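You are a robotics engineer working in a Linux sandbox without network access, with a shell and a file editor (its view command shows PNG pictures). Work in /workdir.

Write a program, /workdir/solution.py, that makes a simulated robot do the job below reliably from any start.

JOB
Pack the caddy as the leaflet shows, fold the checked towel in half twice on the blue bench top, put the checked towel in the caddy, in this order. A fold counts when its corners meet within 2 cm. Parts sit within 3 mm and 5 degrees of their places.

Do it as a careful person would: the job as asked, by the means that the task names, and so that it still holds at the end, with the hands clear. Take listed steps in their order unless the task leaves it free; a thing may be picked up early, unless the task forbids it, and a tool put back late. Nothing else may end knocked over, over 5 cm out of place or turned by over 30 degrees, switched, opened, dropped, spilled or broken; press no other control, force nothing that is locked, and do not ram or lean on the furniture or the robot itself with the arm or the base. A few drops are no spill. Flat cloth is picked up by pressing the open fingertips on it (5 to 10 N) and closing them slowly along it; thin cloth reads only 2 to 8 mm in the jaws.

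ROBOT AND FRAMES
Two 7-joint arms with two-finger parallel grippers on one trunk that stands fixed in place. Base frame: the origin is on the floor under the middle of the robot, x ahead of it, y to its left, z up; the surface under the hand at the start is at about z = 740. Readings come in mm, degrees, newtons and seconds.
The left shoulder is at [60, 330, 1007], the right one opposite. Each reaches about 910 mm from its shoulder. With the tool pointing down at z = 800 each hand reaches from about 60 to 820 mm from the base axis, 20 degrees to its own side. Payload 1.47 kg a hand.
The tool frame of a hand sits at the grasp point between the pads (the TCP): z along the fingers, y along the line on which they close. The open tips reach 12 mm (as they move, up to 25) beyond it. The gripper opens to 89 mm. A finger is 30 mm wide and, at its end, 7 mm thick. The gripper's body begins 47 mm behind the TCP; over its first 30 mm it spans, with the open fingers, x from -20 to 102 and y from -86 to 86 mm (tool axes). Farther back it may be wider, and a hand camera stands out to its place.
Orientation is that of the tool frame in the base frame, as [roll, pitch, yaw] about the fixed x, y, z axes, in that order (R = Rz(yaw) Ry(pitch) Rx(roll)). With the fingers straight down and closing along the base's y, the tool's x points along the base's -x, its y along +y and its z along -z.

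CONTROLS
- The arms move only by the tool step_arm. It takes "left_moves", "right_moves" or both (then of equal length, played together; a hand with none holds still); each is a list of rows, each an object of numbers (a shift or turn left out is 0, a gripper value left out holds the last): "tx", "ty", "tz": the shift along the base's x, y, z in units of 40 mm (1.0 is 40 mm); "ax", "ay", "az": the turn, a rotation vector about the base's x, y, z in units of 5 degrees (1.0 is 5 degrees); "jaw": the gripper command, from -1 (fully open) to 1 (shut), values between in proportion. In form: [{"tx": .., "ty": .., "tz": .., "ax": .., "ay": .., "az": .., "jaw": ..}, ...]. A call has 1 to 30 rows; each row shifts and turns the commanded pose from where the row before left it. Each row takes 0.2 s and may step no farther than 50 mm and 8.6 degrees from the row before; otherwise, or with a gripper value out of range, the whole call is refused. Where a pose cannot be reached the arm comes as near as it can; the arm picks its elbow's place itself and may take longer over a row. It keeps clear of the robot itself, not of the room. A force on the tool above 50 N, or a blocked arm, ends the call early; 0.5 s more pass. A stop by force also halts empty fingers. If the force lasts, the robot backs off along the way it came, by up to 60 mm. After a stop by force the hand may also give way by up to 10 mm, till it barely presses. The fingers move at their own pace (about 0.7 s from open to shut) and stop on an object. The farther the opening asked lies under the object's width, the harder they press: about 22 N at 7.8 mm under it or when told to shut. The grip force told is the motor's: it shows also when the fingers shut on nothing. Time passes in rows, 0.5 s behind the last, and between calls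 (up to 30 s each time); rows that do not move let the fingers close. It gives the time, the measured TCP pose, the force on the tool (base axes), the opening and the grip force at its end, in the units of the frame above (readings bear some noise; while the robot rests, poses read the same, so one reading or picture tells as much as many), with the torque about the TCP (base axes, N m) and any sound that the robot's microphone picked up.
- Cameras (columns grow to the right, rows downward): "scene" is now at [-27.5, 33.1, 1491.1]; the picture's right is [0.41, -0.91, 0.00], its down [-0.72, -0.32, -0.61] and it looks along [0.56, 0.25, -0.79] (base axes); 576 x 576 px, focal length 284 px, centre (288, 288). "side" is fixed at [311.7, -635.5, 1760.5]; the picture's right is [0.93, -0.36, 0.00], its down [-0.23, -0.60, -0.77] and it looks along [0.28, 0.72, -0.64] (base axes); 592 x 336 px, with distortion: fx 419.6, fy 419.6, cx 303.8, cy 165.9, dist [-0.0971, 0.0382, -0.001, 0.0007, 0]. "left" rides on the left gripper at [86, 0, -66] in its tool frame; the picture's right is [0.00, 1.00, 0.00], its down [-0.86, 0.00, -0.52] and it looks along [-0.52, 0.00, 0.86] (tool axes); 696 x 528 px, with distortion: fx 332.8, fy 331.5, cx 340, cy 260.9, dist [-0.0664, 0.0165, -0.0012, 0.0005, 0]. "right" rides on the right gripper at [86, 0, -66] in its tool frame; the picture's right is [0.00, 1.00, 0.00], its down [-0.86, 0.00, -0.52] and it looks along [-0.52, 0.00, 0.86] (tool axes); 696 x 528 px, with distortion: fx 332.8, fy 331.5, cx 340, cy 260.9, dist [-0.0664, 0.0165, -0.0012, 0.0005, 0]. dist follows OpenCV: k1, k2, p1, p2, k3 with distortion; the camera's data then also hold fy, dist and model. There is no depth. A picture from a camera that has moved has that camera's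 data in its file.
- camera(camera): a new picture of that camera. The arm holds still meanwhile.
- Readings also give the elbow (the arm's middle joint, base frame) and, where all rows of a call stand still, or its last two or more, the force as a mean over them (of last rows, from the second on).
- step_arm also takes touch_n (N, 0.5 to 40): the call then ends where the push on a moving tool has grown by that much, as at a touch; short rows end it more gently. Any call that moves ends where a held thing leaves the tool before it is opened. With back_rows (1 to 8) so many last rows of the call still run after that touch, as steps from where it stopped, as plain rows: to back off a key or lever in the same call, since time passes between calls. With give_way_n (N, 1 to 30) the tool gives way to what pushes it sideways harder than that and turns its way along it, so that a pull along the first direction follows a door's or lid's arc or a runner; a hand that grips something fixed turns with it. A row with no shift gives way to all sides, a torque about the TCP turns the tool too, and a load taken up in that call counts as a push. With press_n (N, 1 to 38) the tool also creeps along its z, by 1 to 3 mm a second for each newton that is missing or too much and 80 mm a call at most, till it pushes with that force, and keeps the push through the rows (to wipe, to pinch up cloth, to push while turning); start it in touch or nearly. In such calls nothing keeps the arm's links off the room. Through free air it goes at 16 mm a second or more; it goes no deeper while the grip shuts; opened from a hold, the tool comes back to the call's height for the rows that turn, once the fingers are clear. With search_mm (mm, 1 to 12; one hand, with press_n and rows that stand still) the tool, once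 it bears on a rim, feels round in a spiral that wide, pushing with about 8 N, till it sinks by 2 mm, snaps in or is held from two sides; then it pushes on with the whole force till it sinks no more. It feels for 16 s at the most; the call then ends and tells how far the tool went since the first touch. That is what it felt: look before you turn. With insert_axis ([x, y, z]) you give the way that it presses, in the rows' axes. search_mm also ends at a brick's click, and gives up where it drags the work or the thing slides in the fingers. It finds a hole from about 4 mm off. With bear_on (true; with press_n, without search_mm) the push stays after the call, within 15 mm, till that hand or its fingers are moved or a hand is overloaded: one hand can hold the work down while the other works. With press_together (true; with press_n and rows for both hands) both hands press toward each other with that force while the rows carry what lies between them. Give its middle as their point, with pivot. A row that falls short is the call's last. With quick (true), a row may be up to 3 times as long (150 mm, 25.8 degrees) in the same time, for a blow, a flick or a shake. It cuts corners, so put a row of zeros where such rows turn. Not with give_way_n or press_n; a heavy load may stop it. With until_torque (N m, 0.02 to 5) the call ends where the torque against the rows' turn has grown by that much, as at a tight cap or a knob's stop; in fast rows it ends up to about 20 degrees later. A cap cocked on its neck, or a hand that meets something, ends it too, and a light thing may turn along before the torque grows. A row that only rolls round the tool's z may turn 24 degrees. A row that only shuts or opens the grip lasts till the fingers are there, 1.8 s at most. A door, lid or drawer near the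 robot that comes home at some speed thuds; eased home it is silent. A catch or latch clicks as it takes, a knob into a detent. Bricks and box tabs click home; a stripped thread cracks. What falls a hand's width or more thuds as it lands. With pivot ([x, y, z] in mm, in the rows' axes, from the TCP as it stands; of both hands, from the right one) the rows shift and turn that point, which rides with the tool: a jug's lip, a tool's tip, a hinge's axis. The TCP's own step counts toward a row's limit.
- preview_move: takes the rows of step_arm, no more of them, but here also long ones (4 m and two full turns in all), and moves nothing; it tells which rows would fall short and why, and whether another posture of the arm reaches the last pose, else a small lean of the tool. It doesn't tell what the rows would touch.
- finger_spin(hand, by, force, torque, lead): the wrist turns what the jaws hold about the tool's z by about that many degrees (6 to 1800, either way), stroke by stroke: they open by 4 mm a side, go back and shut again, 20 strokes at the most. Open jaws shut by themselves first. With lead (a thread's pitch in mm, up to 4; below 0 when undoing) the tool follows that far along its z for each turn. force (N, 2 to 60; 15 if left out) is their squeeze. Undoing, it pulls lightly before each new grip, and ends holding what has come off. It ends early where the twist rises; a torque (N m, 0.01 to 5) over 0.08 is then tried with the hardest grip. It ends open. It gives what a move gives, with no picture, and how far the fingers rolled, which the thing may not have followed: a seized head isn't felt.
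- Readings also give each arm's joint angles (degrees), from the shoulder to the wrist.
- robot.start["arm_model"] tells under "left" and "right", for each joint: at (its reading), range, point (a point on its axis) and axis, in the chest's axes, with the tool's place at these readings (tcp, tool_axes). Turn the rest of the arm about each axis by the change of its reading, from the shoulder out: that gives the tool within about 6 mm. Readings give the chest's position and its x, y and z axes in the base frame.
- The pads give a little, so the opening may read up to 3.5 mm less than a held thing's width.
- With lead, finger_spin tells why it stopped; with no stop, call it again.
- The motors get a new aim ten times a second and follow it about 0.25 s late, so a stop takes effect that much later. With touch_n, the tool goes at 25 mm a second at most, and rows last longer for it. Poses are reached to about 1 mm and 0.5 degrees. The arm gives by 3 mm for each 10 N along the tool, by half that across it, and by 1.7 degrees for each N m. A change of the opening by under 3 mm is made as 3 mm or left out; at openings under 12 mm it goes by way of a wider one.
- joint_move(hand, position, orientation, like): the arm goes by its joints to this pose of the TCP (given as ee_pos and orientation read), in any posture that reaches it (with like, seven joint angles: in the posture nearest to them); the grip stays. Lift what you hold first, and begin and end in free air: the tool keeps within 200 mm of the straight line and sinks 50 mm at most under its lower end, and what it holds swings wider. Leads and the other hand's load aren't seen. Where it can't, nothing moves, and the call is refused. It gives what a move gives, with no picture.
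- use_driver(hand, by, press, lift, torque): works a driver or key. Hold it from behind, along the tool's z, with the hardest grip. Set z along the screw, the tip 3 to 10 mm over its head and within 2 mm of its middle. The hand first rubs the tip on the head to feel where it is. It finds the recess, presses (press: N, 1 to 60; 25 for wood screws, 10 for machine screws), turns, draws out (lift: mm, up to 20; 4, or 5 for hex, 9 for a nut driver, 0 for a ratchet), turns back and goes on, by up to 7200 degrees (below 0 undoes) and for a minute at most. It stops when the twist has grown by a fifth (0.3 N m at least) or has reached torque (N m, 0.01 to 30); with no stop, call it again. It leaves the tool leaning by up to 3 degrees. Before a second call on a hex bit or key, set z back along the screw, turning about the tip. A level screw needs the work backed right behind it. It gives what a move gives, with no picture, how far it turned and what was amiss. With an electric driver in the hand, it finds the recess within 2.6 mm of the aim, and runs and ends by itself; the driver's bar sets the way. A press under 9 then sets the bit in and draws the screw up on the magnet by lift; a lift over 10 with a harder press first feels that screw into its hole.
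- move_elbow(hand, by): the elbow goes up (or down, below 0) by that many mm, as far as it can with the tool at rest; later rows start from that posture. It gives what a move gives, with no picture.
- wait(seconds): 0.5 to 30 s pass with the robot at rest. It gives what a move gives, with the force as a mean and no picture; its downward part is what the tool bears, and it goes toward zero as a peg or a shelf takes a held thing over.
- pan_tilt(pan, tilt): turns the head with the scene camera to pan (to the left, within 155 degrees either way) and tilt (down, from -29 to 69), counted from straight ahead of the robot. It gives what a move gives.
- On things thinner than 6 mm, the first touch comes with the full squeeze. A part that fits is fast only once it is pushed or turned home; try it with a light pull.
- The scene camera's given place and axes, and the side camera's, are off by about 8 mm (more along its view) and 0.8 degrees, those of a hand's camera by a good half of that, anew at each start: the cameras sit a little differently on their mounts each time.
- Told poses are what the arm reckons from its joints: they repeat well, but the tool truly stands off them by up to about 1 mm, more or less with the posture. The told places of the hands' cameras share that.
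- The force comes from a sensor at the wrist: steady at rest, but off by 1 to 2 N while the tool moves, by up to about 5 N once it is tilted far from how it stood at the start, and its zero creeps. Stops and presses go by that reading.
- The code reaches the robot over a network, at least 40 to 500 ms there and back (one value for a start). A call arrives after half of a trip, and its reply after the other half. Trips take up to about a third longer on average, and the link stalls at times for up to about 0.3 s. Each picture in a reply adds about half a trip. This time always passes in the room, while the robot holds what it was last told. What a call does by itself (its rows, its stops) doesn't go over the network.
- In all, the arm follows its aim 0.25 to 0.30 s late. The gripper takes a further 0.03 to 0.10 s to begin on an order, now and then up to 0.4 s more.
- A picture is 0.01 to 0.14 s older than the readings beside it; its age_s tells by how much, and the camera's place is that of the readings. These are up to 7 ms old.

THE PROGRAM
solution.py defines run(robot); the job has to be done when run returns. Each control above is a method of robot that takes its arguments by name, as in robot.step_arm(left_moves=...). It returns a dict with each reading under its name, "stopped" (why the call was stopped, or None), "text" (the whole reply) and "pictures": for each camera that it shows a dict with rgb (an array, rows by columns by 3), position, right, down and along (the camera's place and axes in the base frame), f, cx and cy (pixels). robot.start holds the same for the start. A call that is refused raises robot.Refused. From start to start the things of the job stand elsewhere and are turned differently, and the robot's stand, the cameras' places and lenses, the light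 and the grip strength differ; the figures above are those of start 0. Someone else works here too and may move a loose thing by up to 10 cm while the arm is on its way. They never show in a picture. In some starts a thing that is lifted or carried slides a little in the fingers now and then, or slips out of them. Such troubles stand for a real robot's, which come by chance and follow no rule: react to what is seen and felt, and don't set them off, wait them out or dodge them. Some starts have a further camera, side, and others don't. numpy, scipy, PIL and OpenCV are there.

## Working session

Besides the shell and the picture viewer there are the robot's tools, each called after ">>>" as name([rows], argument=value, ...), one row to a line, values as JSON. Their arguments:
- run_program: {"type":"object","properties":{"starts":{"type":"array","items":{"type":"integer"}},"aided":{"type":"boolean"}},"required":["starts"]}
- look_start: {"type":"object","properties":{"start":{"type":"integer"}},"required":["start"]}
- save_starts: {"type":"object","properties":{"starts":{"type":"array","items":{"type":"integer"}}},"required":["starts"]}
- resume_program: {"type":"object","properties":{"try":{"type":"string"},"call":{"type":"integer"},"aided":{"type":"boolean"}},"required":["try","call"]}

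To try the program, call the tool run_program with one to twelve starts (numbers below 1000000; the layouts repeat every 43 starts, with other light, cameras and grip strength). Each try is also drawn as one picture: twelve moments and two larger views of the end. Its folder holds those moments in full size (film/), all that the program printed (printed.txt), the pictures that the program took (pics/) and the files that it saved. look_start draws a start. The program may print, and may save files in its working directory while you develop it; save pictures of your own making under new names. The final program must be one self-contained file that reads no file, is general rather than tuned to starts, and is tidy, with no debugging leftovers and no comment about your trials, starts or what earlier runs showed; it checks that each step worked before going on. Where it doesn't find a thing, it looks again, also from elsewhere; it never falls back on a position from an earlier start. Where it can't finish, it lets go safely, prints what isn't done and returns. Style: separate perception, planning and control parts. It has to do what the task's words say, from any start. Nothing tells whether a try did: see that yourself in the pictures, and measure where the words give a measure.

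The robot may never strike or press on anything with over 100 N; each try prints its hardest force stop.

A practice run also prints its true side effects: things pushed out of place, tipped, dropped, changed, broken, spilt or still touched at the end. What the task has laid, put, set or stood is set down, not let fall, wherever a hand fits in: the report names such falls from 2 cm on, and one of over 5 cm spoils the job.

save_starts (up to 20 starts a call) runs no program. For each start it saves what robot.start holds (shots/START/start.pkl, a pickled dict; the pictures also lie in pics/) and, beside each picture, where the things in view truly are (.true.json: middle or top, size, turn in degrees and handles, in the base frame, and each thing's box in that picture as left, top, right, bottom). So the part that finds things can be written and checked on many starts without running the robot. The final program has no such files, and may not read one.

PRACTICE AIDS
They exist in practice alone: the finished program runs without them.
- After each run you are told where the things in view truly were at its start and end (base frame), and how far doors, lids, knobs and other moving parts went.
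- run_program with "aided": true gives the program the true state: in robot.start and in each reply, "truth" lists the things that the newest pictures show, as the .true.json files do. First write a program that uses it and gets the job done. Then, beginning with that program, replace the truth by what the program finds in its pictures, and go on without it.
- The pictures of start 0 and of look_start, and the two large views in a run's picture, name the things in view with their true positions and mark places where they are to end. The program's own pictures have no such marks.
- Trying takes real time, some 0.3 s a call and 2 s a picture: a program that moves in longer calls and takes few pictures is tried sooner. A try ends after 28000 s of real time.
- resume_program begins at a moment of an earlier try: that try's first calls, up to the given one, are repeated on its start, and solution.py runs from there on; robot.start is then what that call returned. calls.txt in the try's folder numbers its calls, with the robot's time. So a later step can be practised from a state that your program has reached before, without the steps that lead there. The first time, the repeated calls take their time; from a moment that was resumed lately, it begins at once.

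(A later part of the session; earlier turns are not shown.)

```bash
cd /workdir; cat src/a_base.py src/b1_view.py src/b2_caddy.py
```

```text
"""Pack the caddy as its leaflet shows, fold the checked towel twice and lay it in the caddy's tray.

Lengths are in mm and angles in degrees, along the base's axes, but heights count from the bench top.
A pose is [x, y, z, azimuth, tilt, roll]: the tool's x (the camera's side) points to the azimuth, a
tilt leans the fingers that way, and a roll leans them 90 degrees to the left of it.
"""
from dataclasses import dataclass, field, replace
from functools import cached_property, lru_cache
from itertools import islice, product

import cv2
import numpy as np
from scipy.optimize import least_squares
from scipy.spatial.transform import Rotation


# ======================================================================================
# The things of the job
# ======================================================================================

@dataclass(frozen=True)
class Kind:
    """A part. Its profile lists, from the foot up, (top height, lower radius, upper radius, colour).
    Its mark is the colour to look for and the height at which it shows."""
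    name: str
    seat: tuple
    profile: tuple
    tip_height: float
    grip_radius: float
    mark: tuple
    on_peg: bool = False

    @property
    def height(self):
        return self.profile[-1][0]

    @property
    def radius(self):
        return max(section[1] for section in self.profile)

    @property
    def stands_on_head(self):
        return self.profile[-1][2] > 0.8 * self.radius and self.profile != self.profile[:1]

    @property
    def sections(self):
        bottoms = [0] + [section[0] for section in self.profile]
        return [(bottom, *section) for bottom, section in zip(bottoms, self.profile)]


# In the leaflet's order, with their seats in the caddy's frame.
KINDS = (
    Kind("tape roll", (-30.1, 126.1), ((19, 27, 27, "yellow"),), 2.5, 27, ("yellow", 19), on_peg=True),
    Kind("oil bottle", (-94.1, 126.1), ((21, 17, 17, "amber"), (57, 17, 17, "label"), (66, 17, 17, "amber"),
                                        (77, 17, 8, "amber"), (110, 8, 3, "red")), 44, 17, ("amber", 66)),
    Kind("torch", (94.1, 126.1), ((26, 20, 20, "black"), (36, 20, 14, "black"), (108, 14, 14, "red"),
                                  (110, 7, 7, "black")), 48, 14, ("red", 85)),
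    Kind("capacitor", (32.0, 126.1), ((60, 14, 14, "white"), (69, 8, 8, None)), 29, 14, ("white", 50)),
    Kind("solder tube", (-30.1, 65.1), ((63, 11, 11, "label"), (74, 11.5, 11.5, "orange")), 36, 11.5, ("orange", 70)),
    Kind("grease tin", (-94.1, 65.1), ((1, 23, 23, "white"), (47, 24, 24, "green")), 26, 24, ("green", 24)),
    Kind("fuse tube", (94.1, 65.1), ((20, 13, 13, "purple"), (41, 13, 13, "label"), (54, 13.5, 13.5, "purple")),
         26, 13.5, ("purple", 50)),
    Kind("wire reel", (32.0, 65.1), ((4, 22, 22, "blue"), (46, 21, 21, "copper"), (50, 22, 22, "blue")),
         26, 22, ("copper", 25)),
)

# Each colour is one or more ranges of hue, saturation and value, once the bench has been given BENCH_RGB.
BENCH_RGB = np.array([74.0, 92.0, 108.0])
COLOURS = {
    "bench": [(198, 216, 0.16, 0.42, 45, 170)],
    "wood": [(24, 37, 0.28, 0.6, 45, 215)],
    "cloth": [(-12, 15, 0.2, 0.75, 75, 400), (-180, 180, 0, 0.22, 165, 400)],
    "check": [(-12, 12, 0.4, 0.72, 75, 400)],
    "white": [(-180, 180, 0, 0.14, 70, 400)],
    "label": [(-180, 180, 0, 0.2, 45, 400)],
    "black": [(-180, 180, 0, 1, 0, 50)],
    "red": [(-8, 9, 0.5, 0.9, 45, 400)],
    "copper": [(14, 26, 0.63, 1, 35, 400)],
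    "orange": [(21, 33, 0.6, 0.85, 100, 400), (21, 58, 0.28, 0.7, 230, 400)],
    "amber": [(38, 55, 0.42, 0.85, 45, 400)],
    "yellow": [(42, 53, 0.55, 0.95, 60, 400), (42, 62, 0.3, 0.95, 230, 400)],
    "green": [(128, 160, 0.22, 0.6, 35, 400)],
    "blue": [(209, 224, 0.47, 0.8, 40, 400), (209, 224, 0.25, 0.8, 185, 400)],
    "purple": [(236, 275, 0.18, 0.55, 40, 400)],
}

USUAL_BENCH_HEIGHT = 835.0
BENCH_SIZE, GAP_TO_WALLS = (810.0, 1080.0), 35.0
WORK_MIDDLE = np.array([550.0, 270.0])
CADDY_HALF = (128.3, 158.3)
BLOCK_FROM_Y = 34.0
BLOCK_Z, WALL_Z, FLOOR_Z, PEG_Z = 30.0, 39.5, 8.0, 52.0
PEG_RADIUS, HOLE_PLAY = 15.5, 0.5
TRAY_MIDDLE, TRAY_HALF = (0.0, -58.0), (119.0, 91.0)
LEAFLET_HALF_WIDTH, LEAFLET_DEPTH, LEAFLET_HEIGHT, LEAFLET_LEAN = 210.0, 193.0, 265.0, 134.0

TOWEL_Z, OVERHANG, TOWARD_CORNERS = 1.5, 20.0, 36.0

SIDE = {"left": 1, "right": -1}
SHOULDER = {"left": np.array([60.0, 330.0, 172.0]), "right": np.array([60.0, -330.0, 172.0])}
FULL_OPENING, TIP_LENGTH = 89.0, 24.5
CAMERA_IN_HAND = np.array([86.0, 0.0, -66.0])
WRIST_IN_HAND, WRIST_RADIUS = np.array([-76.0, 0.0, -247.0]), 72.0
UP = np.array([0.0, 0.0, 1.0])


class Trouble(Exception):
    """A step did not work."""


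# ======================================================================================
# Geometry
# ======================================================================================

def wrap(angle):
    return (angle + 180) % 360 - 180


def heading(angle):
    return np.array([np.cos(np.radians(angle)), np.sin(np.radians(angle))])


def bearing(vector):
    return float(np.degrees(np.arctan2(vector[1], vector[0])))


def length(vector):
    return float(np.linalg.norm(vector))


def unit(vectors):
    return vectors / np.maximum(np.linalg.norm(vectors, axis=-1, keepdims=True), 1e-9)


def at_height(points, z):
    points = np.asarray(points, float)[..., :2]
    return np.concatenate([points, np.broadcast_to(z, points.shape[:-1])[..., None]], -1)


def pose_of(x, y, z, azimuth=0.0, tilt=0.0, roll=0.0):
    return np.array([x, y, z, azimuth, tilt, roll], float)


def shifted(pose, x=0.0, y=0.0, z=0.0):
    return pose + pose_of(x, y, z)


def axes_of(pose):
    return Rotation.from_euler("xyz", [180 + pose[5], -pose[4], pose[3]], degrees=True).as_matrix()


def between(start, goal, step, turn):
    """Evenly spaced poses after start, up to goal."""
    change = goal - start
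    angle = np.hypot(abs(change[3]) + abs(change[5]), change[4])
    count = int(max(1, np.ceil(length(change[:3]) / step), np.ceil(angle / turn)))
    return [start + change * k / count for k in range(1, count + 1)]


def tip_reach(opening):
    """How far the fingertips reach beyond the TCP."""
    return np.sqrt(55 ** 2 - (opening / 2 - 9) ** 2) - 30.04


@dataclass(frozen=True)
class Frame:
    """A place and a turn in the plane of the bench."""
    x: float
    y: float
    yaw: float

    @property
    def origin(self):
        return np.array([self.x, self.y])

    @property
    def axes(self):
        return np.array([heading(self.yaw), heading(self.yaw + 90)])

    def to_base(self, points):
        return np.asarray(points, float)[..., :2] @ self.axes + self.origin

    def to_local(self, points):
        return (np.asarray(points, float)[..., :2] - self.origin) @ self.axes.T


@dataclass(frozen=True)
class Part:
    """Where a part is: the middle of its foot, and its axis from there."""
    kind: Kind
    foot: np.ndarray
    axis: np.ndarray = field(default_factory=UP.copy)

    @property
    def middle(self):
        return self.foot + self.axis * self.kind.height / 2

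    @property
    def waist(self):
        """The point on its axis where it is held."""
        return self.foot + self.axis * (self.kind.tip_height + 17)

    @property
    def lean(self):
        return float(np.degrees(np.arccos(np.clip(self.axis[2], -1, 1))))

    @property
    def lying(self):
        return 45 < self.lean < 135

    @property
    def points(self):
        """Points on rings round its sections."""
        across = unit(np.cross(self.axis, [0.6, 0.8, 0.01]))
        ring = heading(np.arange(0, 360, 30)).T @ [across, np.cross(self.axis, across)]
        return np.concatenate([self.foot + self.axis * height + ring * radius for bottom, top, lower, upper, _ in self.kind.sections
                               for height, radius in np.linspace((bottom, lower), (top, upper), 2 + (top - bottom) // 18)])

    @property
    def ground(self):
        return self.middle[2] - (self.kind.radius if self.lying else self.kind.height / 2)

    def carried(self, start, goal):
        """The part after the hand that holds it has gone from one pose to another."""
        turn = axes_of(goal) @ axes_of(start).T
        return Part(self.kind, goal[:3] + turn @ (self.foot - start[:3]), turn @ self.axis)


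def seated(kind, caddy):
    return Part(kind, at_height(caddy.to_base(kind.seat), BLOCK_Z if kind.on_peg else FLOOR_Z))


def finger_outline(opening):
    """A finger's outer side from its tip to the gripper's body, as (half width in x, y, z) in the tool frame."""
    half, tip = opening / 2, tip_reach(opening)
    knuckle = (np.interp(opening, [18, 45, 89], [61, 72, 86]), np.interp(opening, [18, 45, 89], [-38, -46, -65]))
    return np.array([(15, half + 7.5, tip), (15, half + 10, tip - 20), (16, half + 26, tip - 42),
                     (20, *knuckle), (24, 54, -100)])


def rectangle(x0, x1, y0, y1):
    return np.array([(x0, y0), (x1, y0), (x1, y1), (x0, y1)], float)


def box_points(low, high, spacing):
    """Points on the faces of a box."""
    ticks = [np.linspace(a, b, int(np.ceil((b - a) / spacing)) + 1) for a, b in zip(low, high)]
    points = np.stack(np.meshgrid(*ticks), -1).reshape(-1, 3)
    return points[((points == low) | (points == high)).any(1)]


# ======================================================================================
# Perception: pictures
# ======================================================================================

def colour_likeness(shades, colour):
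    def within(value, low, high, fade):
        return np.clip(1 - np.maximum(low - value, value - high) / fade, 0, 1)

    hue, saturation, value = cv2.split(shades)
    return np.max([within(wrap(hue - (h0 + h1) / 2), (h0 - h1) / 2, (h1 - h0) / 2, 7) * within(saturation, s0, s1, 0.09)
                   * within(value, v0, v1, 25) for h0, h1, s0, s1, v0, v1 in COLOURS[colour]], 0).astype(np.float32)


def white_balance(views):
    """The gains that give the bench top its known colour."""
    pixels = np.concatenate([view.rgb[::4, ::4][view.free[::4, ::4] > 0] for view in views]) + 1
    blueness = pixels[:, 2] / pixels[:, 0]
    return BENCH_RGB / np.median(pixels[blueness > np.percentile(blueness, 62)], 0)


class View:
    """A picture of the left hand's camera, rid of its distortion, with the hand's pose and opening."""

    def __init__(self, picture, pose, opening, level, mount, gains):
        self.lens = np.array([[picture["f"], 0, picture["cx"]], [0, picture.get("fy", picture["f"]), picture["cy"]], [0, 0, 1]])
        self.size = picture["rgb"].shape[1::-1]
        maps = cv2.initUndistortRectifyMap(self.lens, np.array(picture.get("dist", np.zeros(5)), float), None,
                                           self.lens, self.size, cv2.CV_32FC1)
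        self.rgb = cv2.GaussianBlur(cv2.remap(picture["rgb"].astype(np.float32), *maps, cv2.INTER_CUBIC,
                                              borderMode=cv2.BORDER_REPLICATE), (0, 0), 0.7).clip(0, 255)
        self.told_position = np.array(picture["position"]) - UP * level
        self.told_axes = Rotation.from_matrix(np.column_stack([picture[axis] for axis in ("right", "down", "along")])).as_matrix()
        self.pose, self.opening, self.gains = pose, opening, gains
        self.likenesses = {}
        self.calibrate(mount)

    def calibrate(self, mount):
        """Takes the mount as known, or as unknown if it is None."""
        self.remount(np.zeros(6) if mount is None else mount)
        self.free = self.beside_hand(24 if mount is None else 4)

    def remount(self, mount):
        """Corrects the camera's told place by a shift and a turn in its own axes."""
        self.position = self.told_position + self.told_axes @ mount[:3]
        self.axes = self.told_axes @ Rotation.from_rotvec(mount[3:6], degrees=True).as_matrix()

    def project(self, points):
        seen = (np.asarray(points) - self.position) @ self.axes @ self.lens.T
        return np.clip(seen[..., :2] / np.maximum(seen[..., 2:], 1.0), -4000, 4000)

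    def on_plane(self, pixels, z):
        rays = at_height(pixels, 1.0) @ np.linalg.inv(self.lens).T @ self.axes.T
        return self.position + rays * ((z - self.position[2]) / np.minimum(rays[..., 2:], -0.05))

    def sample(self, image, pixels):
        """The image's values at the pixels, and zero outside it."""
        flat = np.asarray(pixels, np.float32).reshape(-1, 2)
        padded = np.concatenate([flat, np.zeros((-len(flat) % 512 or 512, 2), np.float32)]).reshape(-1, 512, 2)
        values = cv2.remap(image, padded, None, cv2.INTER_LINEAR)
        return values.reshape(-1, *image.shape[2:])[:len(flat)].reshape(*pixels.shape[:-1], *image.shape[2:])

    def blank(self, value=0.0):
        return np.full(self.size[::-1], value, np.float32)

    def paint(self, image, points, value, grow=0):
        """Fills the outline of the points' convex hull."""
        hull = cv2.convexHull(np.round(self.project(points) * 8).astype(np.int32))
        cv2.fillConvexPoly(image, hull, value, shift=3)
        if grow:
            cv2.polylines(image, [hull], True, value, 2 * grow, shift=3)
        return image

    def beside_hand(self, grow):
        """One where the picture shows something other than the hand itself."""
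        free = self.blank(1.0)
        outline, axes = finger_outline(self.opening), axes_of(self.pose)
        inner = np.interp(outline[:, 2], [-47, tip_reach(self.opening) - 40], [5, self.opening / 2])
        for side in (-1, 1):
            rings = [[(across * x, side * edge, z) for across in (-1, 1) for edge in (y, inside)]
                     for (x, y, z), inside in zip(outline, inner)]
            for ring, following in zip(rings, rings[1:]):
                self.paint(free, self.pose[:3] + np.array(ring + following) @ axes.T, 0.0, grow)
        self.paint(free, self.pose[:3] + box_points((-22, -52, -70), (22, 52, -47), 200) @ axes.T, 0.0, grow)
        free[[0, 1, -2, -1]] = free[:, [0, 1, -2, -1]] = 0
        return free

    @cached_property
    def shades(self):
        return cv2.cvtColor((self.rgb * self.gains + 3).astype(np.float32), cv2.COLOR_RGB2HSV)

    @cached_property
    def slopes(self):
        """The products xx, xy and yy of the picture's slopes, summed over its colours."""
        levels = np.log(self.rgb * self.gains + 15).astype(np.float32)
        x, y = (cv2.Sobel(levels, -1, *order, scale=1 / 8) for order in ((1, 0), (0, 1)))
        return cv2.GaussianBlur(np.dstack([(x * x).sum(2), (x * y).sum(2), (y * y).sum(2)]), (0, 0), 0.7)

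    def likeness(self, colour):
        """How much each pixel has the colour, from 0 to 1."""
        if colour not in self.likenesses:
            self.likenesses[colour] = colour_likeness(self.shades, colour)
        return self.likenesses[colour]


def from_above(views, colour, middle, reach, z, scale):
    """How much a level square round middle has the colour, from -1 to 1, and zero where no picture shows it.
    Rows run along x and columns along y."""
    ticks = np.arange(-(reach // scale), reach // scale + 1) * scale
    points = at_height(np.stack(np.meshgrid(ticks, ticks, indexing="ij"), -1) + middle[:2], z)
    votes = sum(view.sample(np.dstack([(2 * view.likeness(colour) - 1) * view.free, view.free]), view.project(points))
                for view in views)
    return votes[..., 0] / np.maximum(votes[..., 1], 1)


def find_pattern(views, pattern, middle, reach, z, yaws, scale=3):
    """For each yaw the best place, within reach of middle, for a level pattern of (colour, weight, outline) patches.
    Gives (score up to 1, frame), best first."""
    half = int(max(np.linalg.norm(outline, axis=1).max() for _, _, outline in pattern) // scale) + 1
    plans = {colour: from_above(views, colour, middle, reach + half * scale, z, scale) for colour, _, _ in pattern}
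    found = []
    for yaw in yaws:
        scores = 0
        for colour, plan in plans.items():
            kernel = np.zeros((2 * half + 1,) * 2, np.float32)
            for _, weight, outline in (patch for patch in pattern if patch[0] == colour):
                corners = (Frame(0, 0, yaw).to_base(outline) / scale + half)[:, ::-1]
                patch = cv2.fillConvexPoly(np.zeros_like(kernel), np.round(corners * 16).astype(np.int32), 1.0, shift=4)
                kernel += patch * weight / patch.sum()
            scores = scores + cv2.matchTemplate(plan, kernel, cv2.TM_CCORR)
        place = (np.array(np.unravel_index(np.argmax(scores), scores.shape)) - len(scores) // 2) * scale + middle[:2]
        found.append((scores.max() / sum(abs(weight) for _, weight, _ in pattern), Frame(*place, yaw)))
    return sorted(found, key=lambda item: -item[0])


def find_edges(view, image, free, points, across, span):
    """Where the image falls most steeply within span pixels of each point, going across.
    Gives those pixels, the edge's normals in the picture and which of them were found."""
    pixels = view.project(points)
    along = unit(view.project(points + np.cross(across, UP)) - pixels)
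    normals = along @ [[0, 1], [-1, 0]]
    normals *= np.sign(np.sum(normals * (view.project(points + across) - pixels), 1))[:, None]
    offsets = np.arange(-span - 1.5, span + 1.6, 0.5)
    lines = pixels[:, None] + offsets[:, None] * normals[:, None]
    values = sum(view.sample(image, lines + slide * along[:, None]) for slide in (-1.5, 0, 1.5)) / 3
    falls = values[:, :-4] - values[:, 4:]
    best = np.clip(np.argmax(falls * (1 - 0.3 * (offsets[2:-2] / span) ** 2), 1), 1, falls.shape[1] - 2)
    before, peak, after = (falls[np.arange(len(points)), best + k] for k in (-1, 0, 1))
    fine = np.clip(0.5 * (before - after) / np.minimum(before - 2 * peak + after, -1e-6), -1, 1)
    visible = view.sample(free, lines).min(1) > 0.99
    found = visible & (peak > 5) & (peak >= before) & (peak >= after)
    return pixels + (offsets[2:-2][best] + 0.5 * fine)[:, None] * normals, normals, found, visible


# ======================================================================================
# Perception: the caddy, and the camera's place on the hand
# ======================================================================================

def outline_caddy(views, middle, reach, yaws):
    """The score and the rough frame of the caddy, from its wooden outline, which looks the same half a turn on."""
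    x, y = CADDY_HALF
    pattern = [("wood", 2, rectangle(-x, x, -y, y))]
    for side in (-1, 1):
        for weight, width in ((1, -15), (-1, 15)):
            pattern += [("wood", weight, rectangle(side * x, side * (x + width), -y, y)),
                        ("wood", weight, rectangle(-x, x, side * y, side * (y + width)))]
    return find_pattern(views, pattern, middle, reach, BLOCK_Z, yaws)[0]


def caddy_edges(view, caddy, packed):
    """The caddy's edges as (points, ways across them, the image that falls that way), in its own frame."""
    ring = np.array([heading(angle) for angle in range(0, 360, 10)])
    empty = [kind for kind in KINDS if not kind.on_peg and kind not in packed]
    rims = [at_height(np.array(kind.seat) + ring * (kind.profile[0][1] + HOLE_PLAY), BLOCK_Z) for kind in empty]
    eye = caddy.to_local(view.position)
    sides, outwards = [], []
    for axis in (0, 1):
        for sign in (-1, 1):
            points = np.zeros((24, 3))
            points[:, axis] = sign * CADDY_HALF[axis]
            points[:, 1 - axis] = np.linspace(-0.92, 0.92, 24) * CADDY_HALF[1 - axis]
            if sign * eye[axis] < CADDY_HALF[axis]:
                points[:, 2] = np.where(points[:, 1] < BLOCK_FROM_Y, WALL_Z, BLOCK_Z)
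            sides.append(points)
            outwards.append(np.tile(sign * np.eye(3)[axis], (24, 1)))
    edges = [(np.concatenate(sides), np.concatenate(outwards), view.rgb[..., 0] - view.rgb[..., 2])]
    if rims:
        edges.append((np.concatenate(rims), np.tile(at_height(-ring, 0), (len(rims), 1)), view.rgb[..., 0].copy()))
    return edges


def beside_parts(view, parts, grow=3):
    free = view.free.copy()
    for part in parts:
        view.paint(free, part.points, 0.0, grow)
    return free


def fit_caddy(views, scene, spans, mount=None):
    """Fits the caddy's edges to the pictures; given a mount, also the camera's place on the hand.
    Gives the caddy, how much higher it seems than it should, the mount and the share of edges that fit."""
    caddy = scene.caddy
    values = np.concatenate([[caddy.x, caddy.y, caddy.yaw, 0], [] if mount is None else mount])
    frees = [beside_parts(view, scene.parts) for view in views]
    edges = [caddy_edges(view, caddy, scene.packed) for view in views]
    trust = np.array([0, 0, 0, 0.3] if mount is None else [0, 0, 0, 0, 0.1, 0.1, 0.1, 1, 1, 1])

    def place(values, points):
        if mount is not None:
            for view in views:
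                view.remount(values[4:])
        return at_height(Frame(*values[:3]).to_base(points), points[:, 2] + values[3])

    def misses(values, matches):
        return np.concatenate([np.sum((view.project(place(values, points)) - pixels) * normals, 1)
                               for view, points, pixels, normals in matches] + [values * trust])

    for span in spans:
        matches, in_sight = [], 0
        for view, free, view_edges in zip(views, frees, edges):
            for points, across, image in view_edges:
                across = at_height(across[:, :2] @ Frame(*values[:3]).axes, 0)
                pixels, normals, found, visible = find_edges(view, image, free, place(values, points), across, span)
                matches.append((view, points[found], pixels[found], normals[found]))
                in_sight += visible.sum()
        values = least_squares(misses, values, args=(matches,), loss="cauchy", f_scale=max(0.5, span / 6), max_nfev=12).x
    fitting = np.sum(np.abs(misses(values, matches)[:-len(values)]) < 1.2)
    return Frame(*values[:3]), values[3], values[4:], fitting / max(in_sight, 30)
```

```bash
cd /workdir; cat src/b3_parts.py src/b4_bench.py src/d_ctrl.py
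```

```text
# ======================================================================================
# Perception: the parts
# ======================================================================================

@lru_cache(maxsize=None)
def model_of(kind):
    """A part as seen from its own x side. The skin: points, normals as long as their patches are large, colours.
    The rims: points, the normals of the two faces that meet there, colours. The flanks: radii, heights, colours."""
    skin, rims, flanks = [], [], []
    sections = kind.sections

    def normal(section, radial):
        return unit(radial * (section[1] - section[0]) + UP * (section[2] - section[3]))

    for index, section in enumerate(sections):
        bottom, top, lower, upper, colour = section
        if colour is None:
            continue
        following = sections[index + 1] if index + 1 < len(sections) else (top, top + 1, 0, 0, None)
        count = int(np.ceil((top - bottom) / 8))
        for share in (np.arange(count) + 0.5) / count:
            radius, height = lower + (upper - lower) * share, bottom + (top - bottom) * share
            flanks += [(side * radius, height, colour) for side in (-1, 1) if top - bottom > 5]
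            for radial in at_height([heading(angle) for angle in (-60, -30, 0, 30, 60)], 0):
                skin.append((radial * radius + UP * height, normal(section, radial) * radius * (top - bottom) / count * 0.6, colour))
        for index_round, radial in enumerate(at_height([heading(angle) for angle in range(0, 360, 15)], 0)):
            ends = [(top, upper, following[2], UP)] * (upper - following[2] > 2) + [(0, lower, 0, -UP)] * (index == 0)
            for height, outer, inner, outward_axis in ends:
                rims.append((radial * outer + UP * height, normal(section, radial), outward_axis, colour))
                if index_round % 2:
                    ring = radial * (0.78 * outer + 0.22 * inner) + UP * height
                    skin.append((ring, outward_axis * (outer ** 2 - inner ** 2) * np.pi / 12, colour))
            if upper - following[2] <= 2 and colour != following[4] and index_round % 2:
                rims.append((radial * upper + UP * top, normal(section, radial), normal(following, radial), colour))
    return [[np.array(column) for column in zip(*rows)] for rows in (skin, rims, flanks)]


def judge_part(view, free, kind, feet, axes, floor):
    """For each placing of a part: how well the picture agrees with it, and what share of it is in sight.
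    What lies below floor is hidden."""
    (skin, normals, skin_colours), (rims, first, second, rim_colours), (radii, heights, flank_colours) = model_of(kind)
    side = unit(np.cross(axes, view.position - feet))
    basis = np.stack([np.cross(side, axes), side, axes], 1)
    eye = np.einsum("nij,nj->ni", basis, view.position - feet)[:, None]

    def locate(points):
        placed = feet[:, None] + points @ basis
        pixels = view.project(placed)
        return pixels, view.sample(free, pixels), placed[..., 2] > floor - 1

    def likeness(pixels, colours):
        values = np.zeros(pixels.shape[:-1])
        for colour in set(colours):
            values[:, colours == colour] = view.sample(view.likeness(colour), pixels[:, colours == colour])
        return values

    def mean(values, weights):
        return np.sum(values * weights, 1) / np.maximum(weights.sum(1), 1e-3)

    pixels, seen, bare = locate(skin)
    facing = np.maximum(np.sum(normals * unit(eye - skin), -1), 0) * bare
    inside = mean(likeness(pixels, skin_colours), facing * seen)
    in_sight = mean(seen, facing)

    grazing = np.clip(np.abs(radii) / np.maximum(eye[..., 0], 1), 0, 1)
    flank_normals = np.stack([grazing, np.sign(radii) * np.sqrt(1 - grazing ** 2), 0 * grazing], -1)
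    faces = [np.sum(face * (eye - rims), -1) > 0 for face in (first, second)]
    steepness = eye[..., 0] / np.linalg.norm(eye - UP * heights[:, None], axis=-1) * (grazing < 1)
    count = len(feet)
    points = np.concatenate([np.tile(rims, (count, 1, 1)), flank_normals * np.abs(radii)[:, None] + UP * heights[:, None]], 1)
    tangents = np.concatenate([unit(np.cross(rims, UP)), np.tile(UP, (len(radii), 1))])
    outwards = np.concatenate([np.tile(unit(first + second), (count, 1, 1)), flank_normals], 1)
    shown = np.concatenate([faces[0] | faces[1], 2 * steepness], 1)
    outline = np.concatenate([faces[0] ^ faces[1], 2 * steepness], 1)
    pixels, seen, bare = locate(points)
    x, y = np.moveaxis(unit(view.project(feet[:, None] + (points + tangents) @ basis) - pixels), -1, 0)
    xx, xy, yy = np.moveaxis(view.sample(view.slopes, pixels), -1, 0)
    across, along = (np.sqrt(np.abs(value)) for value in (xx * y * y - 2 * xy * x * y + yy * x * x, xx * x * x + 2 * xy * x * y + yy * y * y))
    sharpness = np.maximum(across - along, 0)
    edges = mean(sharpness / (sharpness + 0.12), shown * seen * bare)
    pixels, seen, bare = locate(points + 4 * outwards)
    outside = mean(likeness(pixels, np.concatenate([rim_colours, flank_colours])), outline * seen)
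    return 0.6 * (inside - outside) + edges, in_sight


def rate_part(sights, kind, feet, axes, floor=-50.0):
    """The agreement of the (view, free pixels) pairs with each placing of a part."""
    judged = np.array([judge_part(view, free, kind, feet, axes, floor) for view, free in sights])
    return np.sum(judged[:, 0] * judged[:, 1], 0) / (judged[:, 1].sum(0) + 0.12)


def climb(rate, start, steps, rounds=(1, 1, 0.5, 0.5, 0.25, 0.25, 0.12)):
    """Improves values by ever finer grids round them. Gives their rating and the values."""
    grid = np.array(list(product((0, -1, 1, -2, 2), repeat=len(steps)))) * steps
    for share in rounds:
        ratings = rate(start + grid * share)
        start = start + grid[np.argmax(ratings)] * share
    return ratings.max(), start


def sights_of(views, parts, near=None):
    """The views, each with its pixels that are not taken by the parts; given a point, only by those in front of it."""
    return [(view, beside_parts(view, [part for part in parts if near is None
                                       or length(part.middle - view.position) < length(near - view.position)]))
            for view in views]


def placings(kind, values, ground, stance):
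    """Feet and axes of a part that stands (stance 1) or is upside down (-1) at rows of (x, y),
    or lies (0) with its mark at rows of (x, y, azimuth)."""
    if stance:
        return at_height(values, ground + kind.height * (stance < 0)), np.tile(UP * stance, (len(values), 1))
    axes = at_height(heading(values[:, 2]).T, 0)
    return at_height(values, ground + kind.radius) - axes * kind.mark[1], axes


def refine_part(sights, part, floor=-50.0):
    """The rating and the better place of a part that rests at its present height."""
    kind, stance = part.kind, round(part.axis[2])
    guess = part.foot[:2] if stance else [*(part.foot + part.axis * kind.mark[1])[:2], bearing(part.axis)]
    rating, values = climb(lambda rows: rate_part(sights, kind, *placings(kind, rows, part.ground, stance), floor),
                           np.array(guess), (2, 2, 5)[:len(guess)])
    feet, axes = placings(kind, values[None], part.ground, stance)
    return rating, Part(kind, feet[0], axes[0])


def share_in_sight(sights, part, floor=-50.0):
    return max(judge_part(view, free, part.kind, part.foot[None], part.axis[None], floor)[1][0] for view, free in sights)


def search_part(sights, kind, spots, stance):
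    """The rating and the place of the part in this stance at one of the spots (x, y, height of the ground)."""
    colour, height = kind.mark
    marks = spots + UP * (kind.radius, height, kind.height - height)[stance]
    near_marks = marks[:, None] + 0.8 * kind.grip_radius * at_height(heading(np.arange(0, 360, 90)).T, 0)
    votes = 0
    for view, free in sights:
        likeness = cv2.dilate(view.likeness(colour), np.ones((5, 5))) * free
        votes += np.column_stack([view.sample(likeness, view.project(near_marks)).mean(1), view.sample(free, view.project(marks))])
    shares = votes[:, 0] / (votes[:, 1] + 0.2)
    best = np.argsort(-shares)[:2500 if stance else 300]
    spots = spots[best[shares[best] > 0.15]]
    if not len(spots):
        return 0.0, None
    if not stance:
        spots = np.array([(x, y, azimuth, z) for x, y, z in spots for azimuth in range(0, 360, 20)])
    feet, axes = placings(kind, spots[:, :-1], spots[:, -1], stance)
    ratings = rate_part(sights, kind, feet, axes)
    results = []
    while len(results) < 4 and ratings.max() > 0:
        best = np.argmax(ratings)
        results.append(refine_part(sights, Part(kind, feet[best], axes[best])))
        ratings[(np.linalg.norm(feet - feet[best], axis=1) < 14) & (axes @ axes[best] > 0.8)] = 0
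    return max(results, key=lambda result: result[0], default=(0.0, None))
# ======================================================================================
# Perception: the bench, the leaflet and the towel
# ======================================================================================

def find_bench_corner(views):
    """The bench's near right corner, if its edges show. Their paint may be worn, so brightness has the last word."""
    near, right = -200, -300
    pattern = [("bench", 1, rectangle(near, near + 12, right, 400)), ("bench", -1, rectangle(near - 15, near, right, 400)),
               ("bench", -1, rectangle(near - 70, near - 20, right, 400)), ("cloth", -1, rectangle(near - 70, near - 20, right, 400)),
               ("bench", 1, rectangle(near, 300, right, right + 12)), ("bench", -1, rectangle(near, 300, right - 15, right))]
    corner = find_pattern(views, pattern, WORK_MIDDLE - (120, 90), 150, 0, [0])[0][1].to_base((near, right))
    for axis, channels, worn in ((0, (1, 1, 1), 10), (1, (0, 0, 1), 0)):
        across = -np.eye(3)[axis]
        points = at_height(corner, 0) + across * worn + np.arange(20, 700, 4)[:, None] * np.eye(3)[1 - axis]
        places = []
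        for view in views:
            bare = view.free * (cv2.dilate(view.likeness("check"), np.ones((9, 9))) < 0.5)
            pixels, _, found, _ = find_edges(view, view.rgb @ np.float32(channels), bare.astype(np.float32), points,
                                             np.tile(across, (len(points), 1)), 9)
            places.extend(view.on_plane(pixels[found], 0)[:, axis])
        agreeing = np.abs(np.subtract.outer(places, places)) < 1.5
        if len(places) < 20 or agreeing.sum(1).max() < 20:
            return None
        corner[axis] = np.mean(np.array(places)[agreeing[agreeing.sum(1).argmax()]])
    return corner


def find_leaflet(views):
    """The score and the frame of the leaflet: the middle of its front edge, with x pointing to its back."""
    half = LEAFLET_HALF_WIDTH
    pattern = [("white", 2, rectangle(2, 14, -half, half)), ("white", -2, rectangle(-20, -3, -half, half))]
    for side in (-1, 1):
        pattern += [("white", 0.5, rectangle(2, 14, side * (half - 40), side * (half - 3))),
                    ("white", -0.5, rectangle(-4, 8, side * (half + 8), side * (half + 45)))]
    return find_pattern(views, pattern, WORK_MIDDLE + (80, 350), 260, 0, range(-30, 31, 2))[0]


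def find_towel(views, middle, reach, z, scale=1.5):
    """Points on the outline of the checked cloth, if there is any within reach of middle."""
    def disc(diameter):
        return cv2.getStructuringElement(cv2.MORPH_ELLIPSE, (int(diameter / scale) | 1,) * 2)

    cloth, red = ((from_above(views, colour, middle, reach, z, scale) > 0).astype(np.uint8) for colour in ("cloth", "check"))
    cloth = cv2.morphologyEx(cloth & cv2.dilate(red, disc(60)), cv2.MORPH_CLOSE, disc(7))
    count, patches = cv2.connectedComponents(cv2.morphologyEx(cloth, cv2.MORPH_OPEN, disc(5)))
    reds = np.bincount(patches[(red > 0) & (patches > 0)], minlength=count) * scale ** 2
    if reds.max() < 2000:
        return None
    outline = max(cv2.findContours((patches == reds.argmax()).astype(np.uint8), cv2.RETR_EXTERNAL, cv2.CHAIN_APPROX_NONE)[0], key=len)
    return (outline[:, 0, ::-1] - len(patches) // 2) * scale + middle[:2]


def shows_all_round(views, outline, z):
    """Whether the pictures show what lies just outside the outline, so that it is not cut short."""
    outside = at_height(outline + 5 * unit(outline - outline.mean(0)), z)
    return np.mean(sum(view.sample(view.free, view.project(outside)) for view in views) < 0.5) < 0.01


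@dataclass(frozen=True)
class Cloth:
    """The smallest rectangle round the towel, and the towel's corners, from (-x, -y) round to (-x, +y)."""
    frame: Frame
    size: np.ndarray
    corners: np.ndarray

    @staticmethod
    def around(outline, yaw):
        """The rectangle's x is the side that points most nearly along yaw."""
        box = cv2.boxPoints(cv2.minAreaRect(outline.astype(np.float32)))
        frame = Frame(*box.mean(0), yaw + (bearing(box[1] - box[0]) - yaw + 45) % 90 - 45)
        local = frame.to_local(outline)
        return Cloth(frame, np.ptp(local, axis=0), outline[np.argmax(local @ rectangle(-1, 1, -1, 1).T, 0)])
# ======================================================================================
# Control
# ======================================================================================

EASY_POSTURE = [0.0, -10.0, 0.0, 105.0, 0.0, 90.0, 0.0]
WOUND, STUCK = 70, 130
GIVE_PER_NEWTON = 0.5


def jaw_command(opening):
    return float(np.clip(1 - 2 * opening / FULL_OPENING, -1, 1))


def row_from(start, goal):
    turn = Rotation.from_matrix(axes_of(goal) @ axes_of(start).T).as_rotvec(degrees=True)
    return dict(zip(("tx", "ty", "tz", "ax", "ay", "az"), map(float, [*(goal - start)[:3] / 40, *turn / 5])))


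def pause(rows):
    return [{"tx": 0.0}] * rows


class Hands:
    """The two arms, moved by poses."""

    def __init__(self, robot):
        self.robot = robot
        self.level = USUAL_BENCH_HEIGHT
        self.state = robot.wait(seconds=0.5)

    def pose(self, hand):
        position = self.state[f"{hand}_ee_pos"] - UP * self.level
        roll, pitch, yaw = self.state[f"{hand}_orientation"]
        wound = outward(hand, position) + SIDE[hand] * self.state[f"{hand}_joint angles"][6]
        return pose_of(*position, wound + wrap(yaw - wound), -pitch, wrap(roll - 180))

    def opening(self, hand):
        return self.state[f"{hand}_grip_width"]

    def picture(self):
        return self.robot.camera(camera="left")["pictures"]["left"]

    def rows(self, paths, step, turn):
        """Rows that lead each hand through its poses, all hands in time with each other."""
        rows = {hand: [] for hand in paths}
        current = {hand: self.pose(hand) for hand in paths}
        for goals in zip(*paths.values()):
            count = max(len(between(current[hand], goal, step, turn)) for hand, goal in zip(paths, goals))
            for hand, goal in zip(paths, goals):
                poses = np.linspace(current[hand], goal, count + 1)
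                if length(goal - current[hand]) > 0.05 or len(paths) > 1:
                    rows[hand] += [row_from(a, b) for a, b in zip(poses, poses[1:])]
                current[hand] = goal
        return {hand: hand_rows or pause(1) for hand, hand_rows in rows.items()}

    def play(self, rows, **options):
        """Plays rows of any number. Tells why they were stopped, if they were."""
        for first in range(0, len(next(iter(rows.values()))), 30):
            try:
                self.state = self.robot.step_arm(**{f"{hand}_moves": rows[hand][first:first + 30] for hand in rows}, **options)
            except self.robot.Refused as refusal:
                raise Trouble(str(refusal)) from refusal
            if self.state["stopped"]:
                break
        return self.state["stopped"]

    def move_both(self, paths, step=40, turn=8, opening=None, settle=0, slack=1):
        """Moves through free air, and checks the arrival."""
        rows = {hand: hand_rows + pause(settle) for hand, hand_rows in self.rows(paths, step, turn).items()}
        if opening is not None:
            rows = {hand: [dict(row, jaw=jaw_command(opening)) for row in hand_rows] for hand, hand_rows in rows.items()}
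        stopped = self.play(rows)
        if stopped:
            raise Trouble(stopped)
        for hand, path in paths.items():
            if not self.is_at(hand, path[-1], slack):
                raise Trouble(f"the {hand} hand did not get to its pose")

    def is_at(self, hand, pose, slack=1):
        miss = self.pose(hand) - pose
        return length(miss[:3]) < 9 * slack and length(wrap(miss[3:])) < 5 * slack

    def move(self, hand, *path, **options):
        self.move_both({hand: path}, **options)

    def feel(self, hand, goal, force, step=5):
        """Moves slowly toward goal. Tells whether the hand touched something on the way."""
        return bool(self.play(self.rows({hand: [goal]}, step, 4), touch_n=force))

    def grip(self, hands, openings, **options):
        """Takes the jaws through the openings, one a row."""
        self.play({hand: [{"jaw": jaw_command(opening)} for opening in openings] for hand in hands}, **options)

    def shut(self, hands, start, end, step, **options):
        """Closes the jaws slowly from one opening to another, and then grips."""
        self.grip(hands, [*np.arange(start, end, -step), 0, 0, 0, 0], **options)

    def holds(self, hand):
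        return self.state[f"{hand}_gripper_force"] > 4 and self.opening(hand) > 1

    def push_home(self, hand, radius):
        """Presses down and feels round for a hole, and then backs away from the side load that is left."""
        before = np.array(self.state[f"{hand}_contact_force"])
        self.play({hand: pause(3)}, press_n=10, search_mm=radius, insert_axis=[0, 0, -1])
        load = np.clip(self.state[f"{hand}_contact_force"] - before, -14, 14)
        self.play({hand: [row_from(np.zeros(6), pose_of(*load[:2] * GIVE_PER_NEWTON, 0))] + pause(1)})

    def slide(self, hand, change, force):
        """Keeps pressing with the fingertips while the pose changes."""
        start = self.pose(hand)
        poses = [start, *between(start, start + change, 12, 5)]
        self.play({hand: pause(3) + [row_from(a, b) for a, b in zip(poses, poses[1:])] + pause(2)}, press_n=force)

    def put_down(self, hand):
        """Lowers what the hand holds till it rests, lets it go and rises."""
        if self.holds(hand):
            pose = self.pose(hand)
            self.feel(hand, pose_of(*pose[:2], TIP_LENGTH + 3, *pose[3:]), 3)
        self.grip([hand], [min(self.opening(hand) + 20, FULL_OPENING)] * 3)
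        pose = self.pose(hand)
        rise = max(170 - pose[2], 0)
        inward = -heading(outward(hand, pose)) * max(-reach_to_spare(hand, shifted(pose, z=rise)), 0)
        self.play(self.rows({hand: [shifted(pose, z=rise / 2), shifted(pose, *inward, rise)]}, 20, 8))

    def winding(self, hand):
        """How far the joints that turn along the arm have drifted from the middle of their ranges."""
        angles = self.state[f"{hand}_joint angles"]
        return max(abs(angles[0]) - 30, abs(angles[2]), abs(angles[4]) - 30)

    def tool_at(self, hand, angles):
        """The tool's position and orientation, as the robot reads them, at these joint angles."""
        model, chest = self.robot.start["arm_model"][hand], np.array(self.state["chest axes"]).T
        position, axes = np.array(model["tcp"]), np.array(model["tool_axes"]).T
        for change, point, axis in list(zip(angles - model["at"], model["point"], model["axis"]))[::-1]:
            turn = Rotation.from_rotvec(change * np.array(axis), degrees=True).as_matrix()
            position, axes = point + turn @ (position - point), turn @ axes
        return self.state["chest position"] + chest @ position, Rotation.from_matrix(chest @ axes).as_euler("xyz", degrees=True)

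    def swing(self, hand, position, orientation, like):
        """Moves by the joints. Tells whether that could be done."""
        try:
            self.state = self.robot.joint_move(hand=hand, position=list(map(float, position)),
                                               orientation=list(map(float, orientation)), like=list(map(float, like)))
        except self.robot.Refused:
            return False
        return True

    def unwind(self, hand):
        """Takes the arm to its easy posture: at once, or else by stages that turn a flipped wrist back.
        The hand has to be far from everything."""
        rest = self.state[f"{hand}_ee_pos"], self.state[f"{hand}_orientation"]
        if self.swing(hand, *rest, EASY_POSTURE):
            return
        start = np.array(self.state[f"{hand}_joint angles"])
        stages = [start] + [np.array([0, -25, 0, 120, twist * start[4], bend, twist * start[6]])
                            for twist, bend in ((1, 0.4 * start[5]), (1, 35), (0, 40))]
        for stage, following in zip(stages, stages[1:]):
            for angles in ((stage + following) / 2, following):
                self.swing(hand, *self.tool_at(hand, angles), angles)
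        self.swing(hand, *rest, EASY_POSTURE)
```

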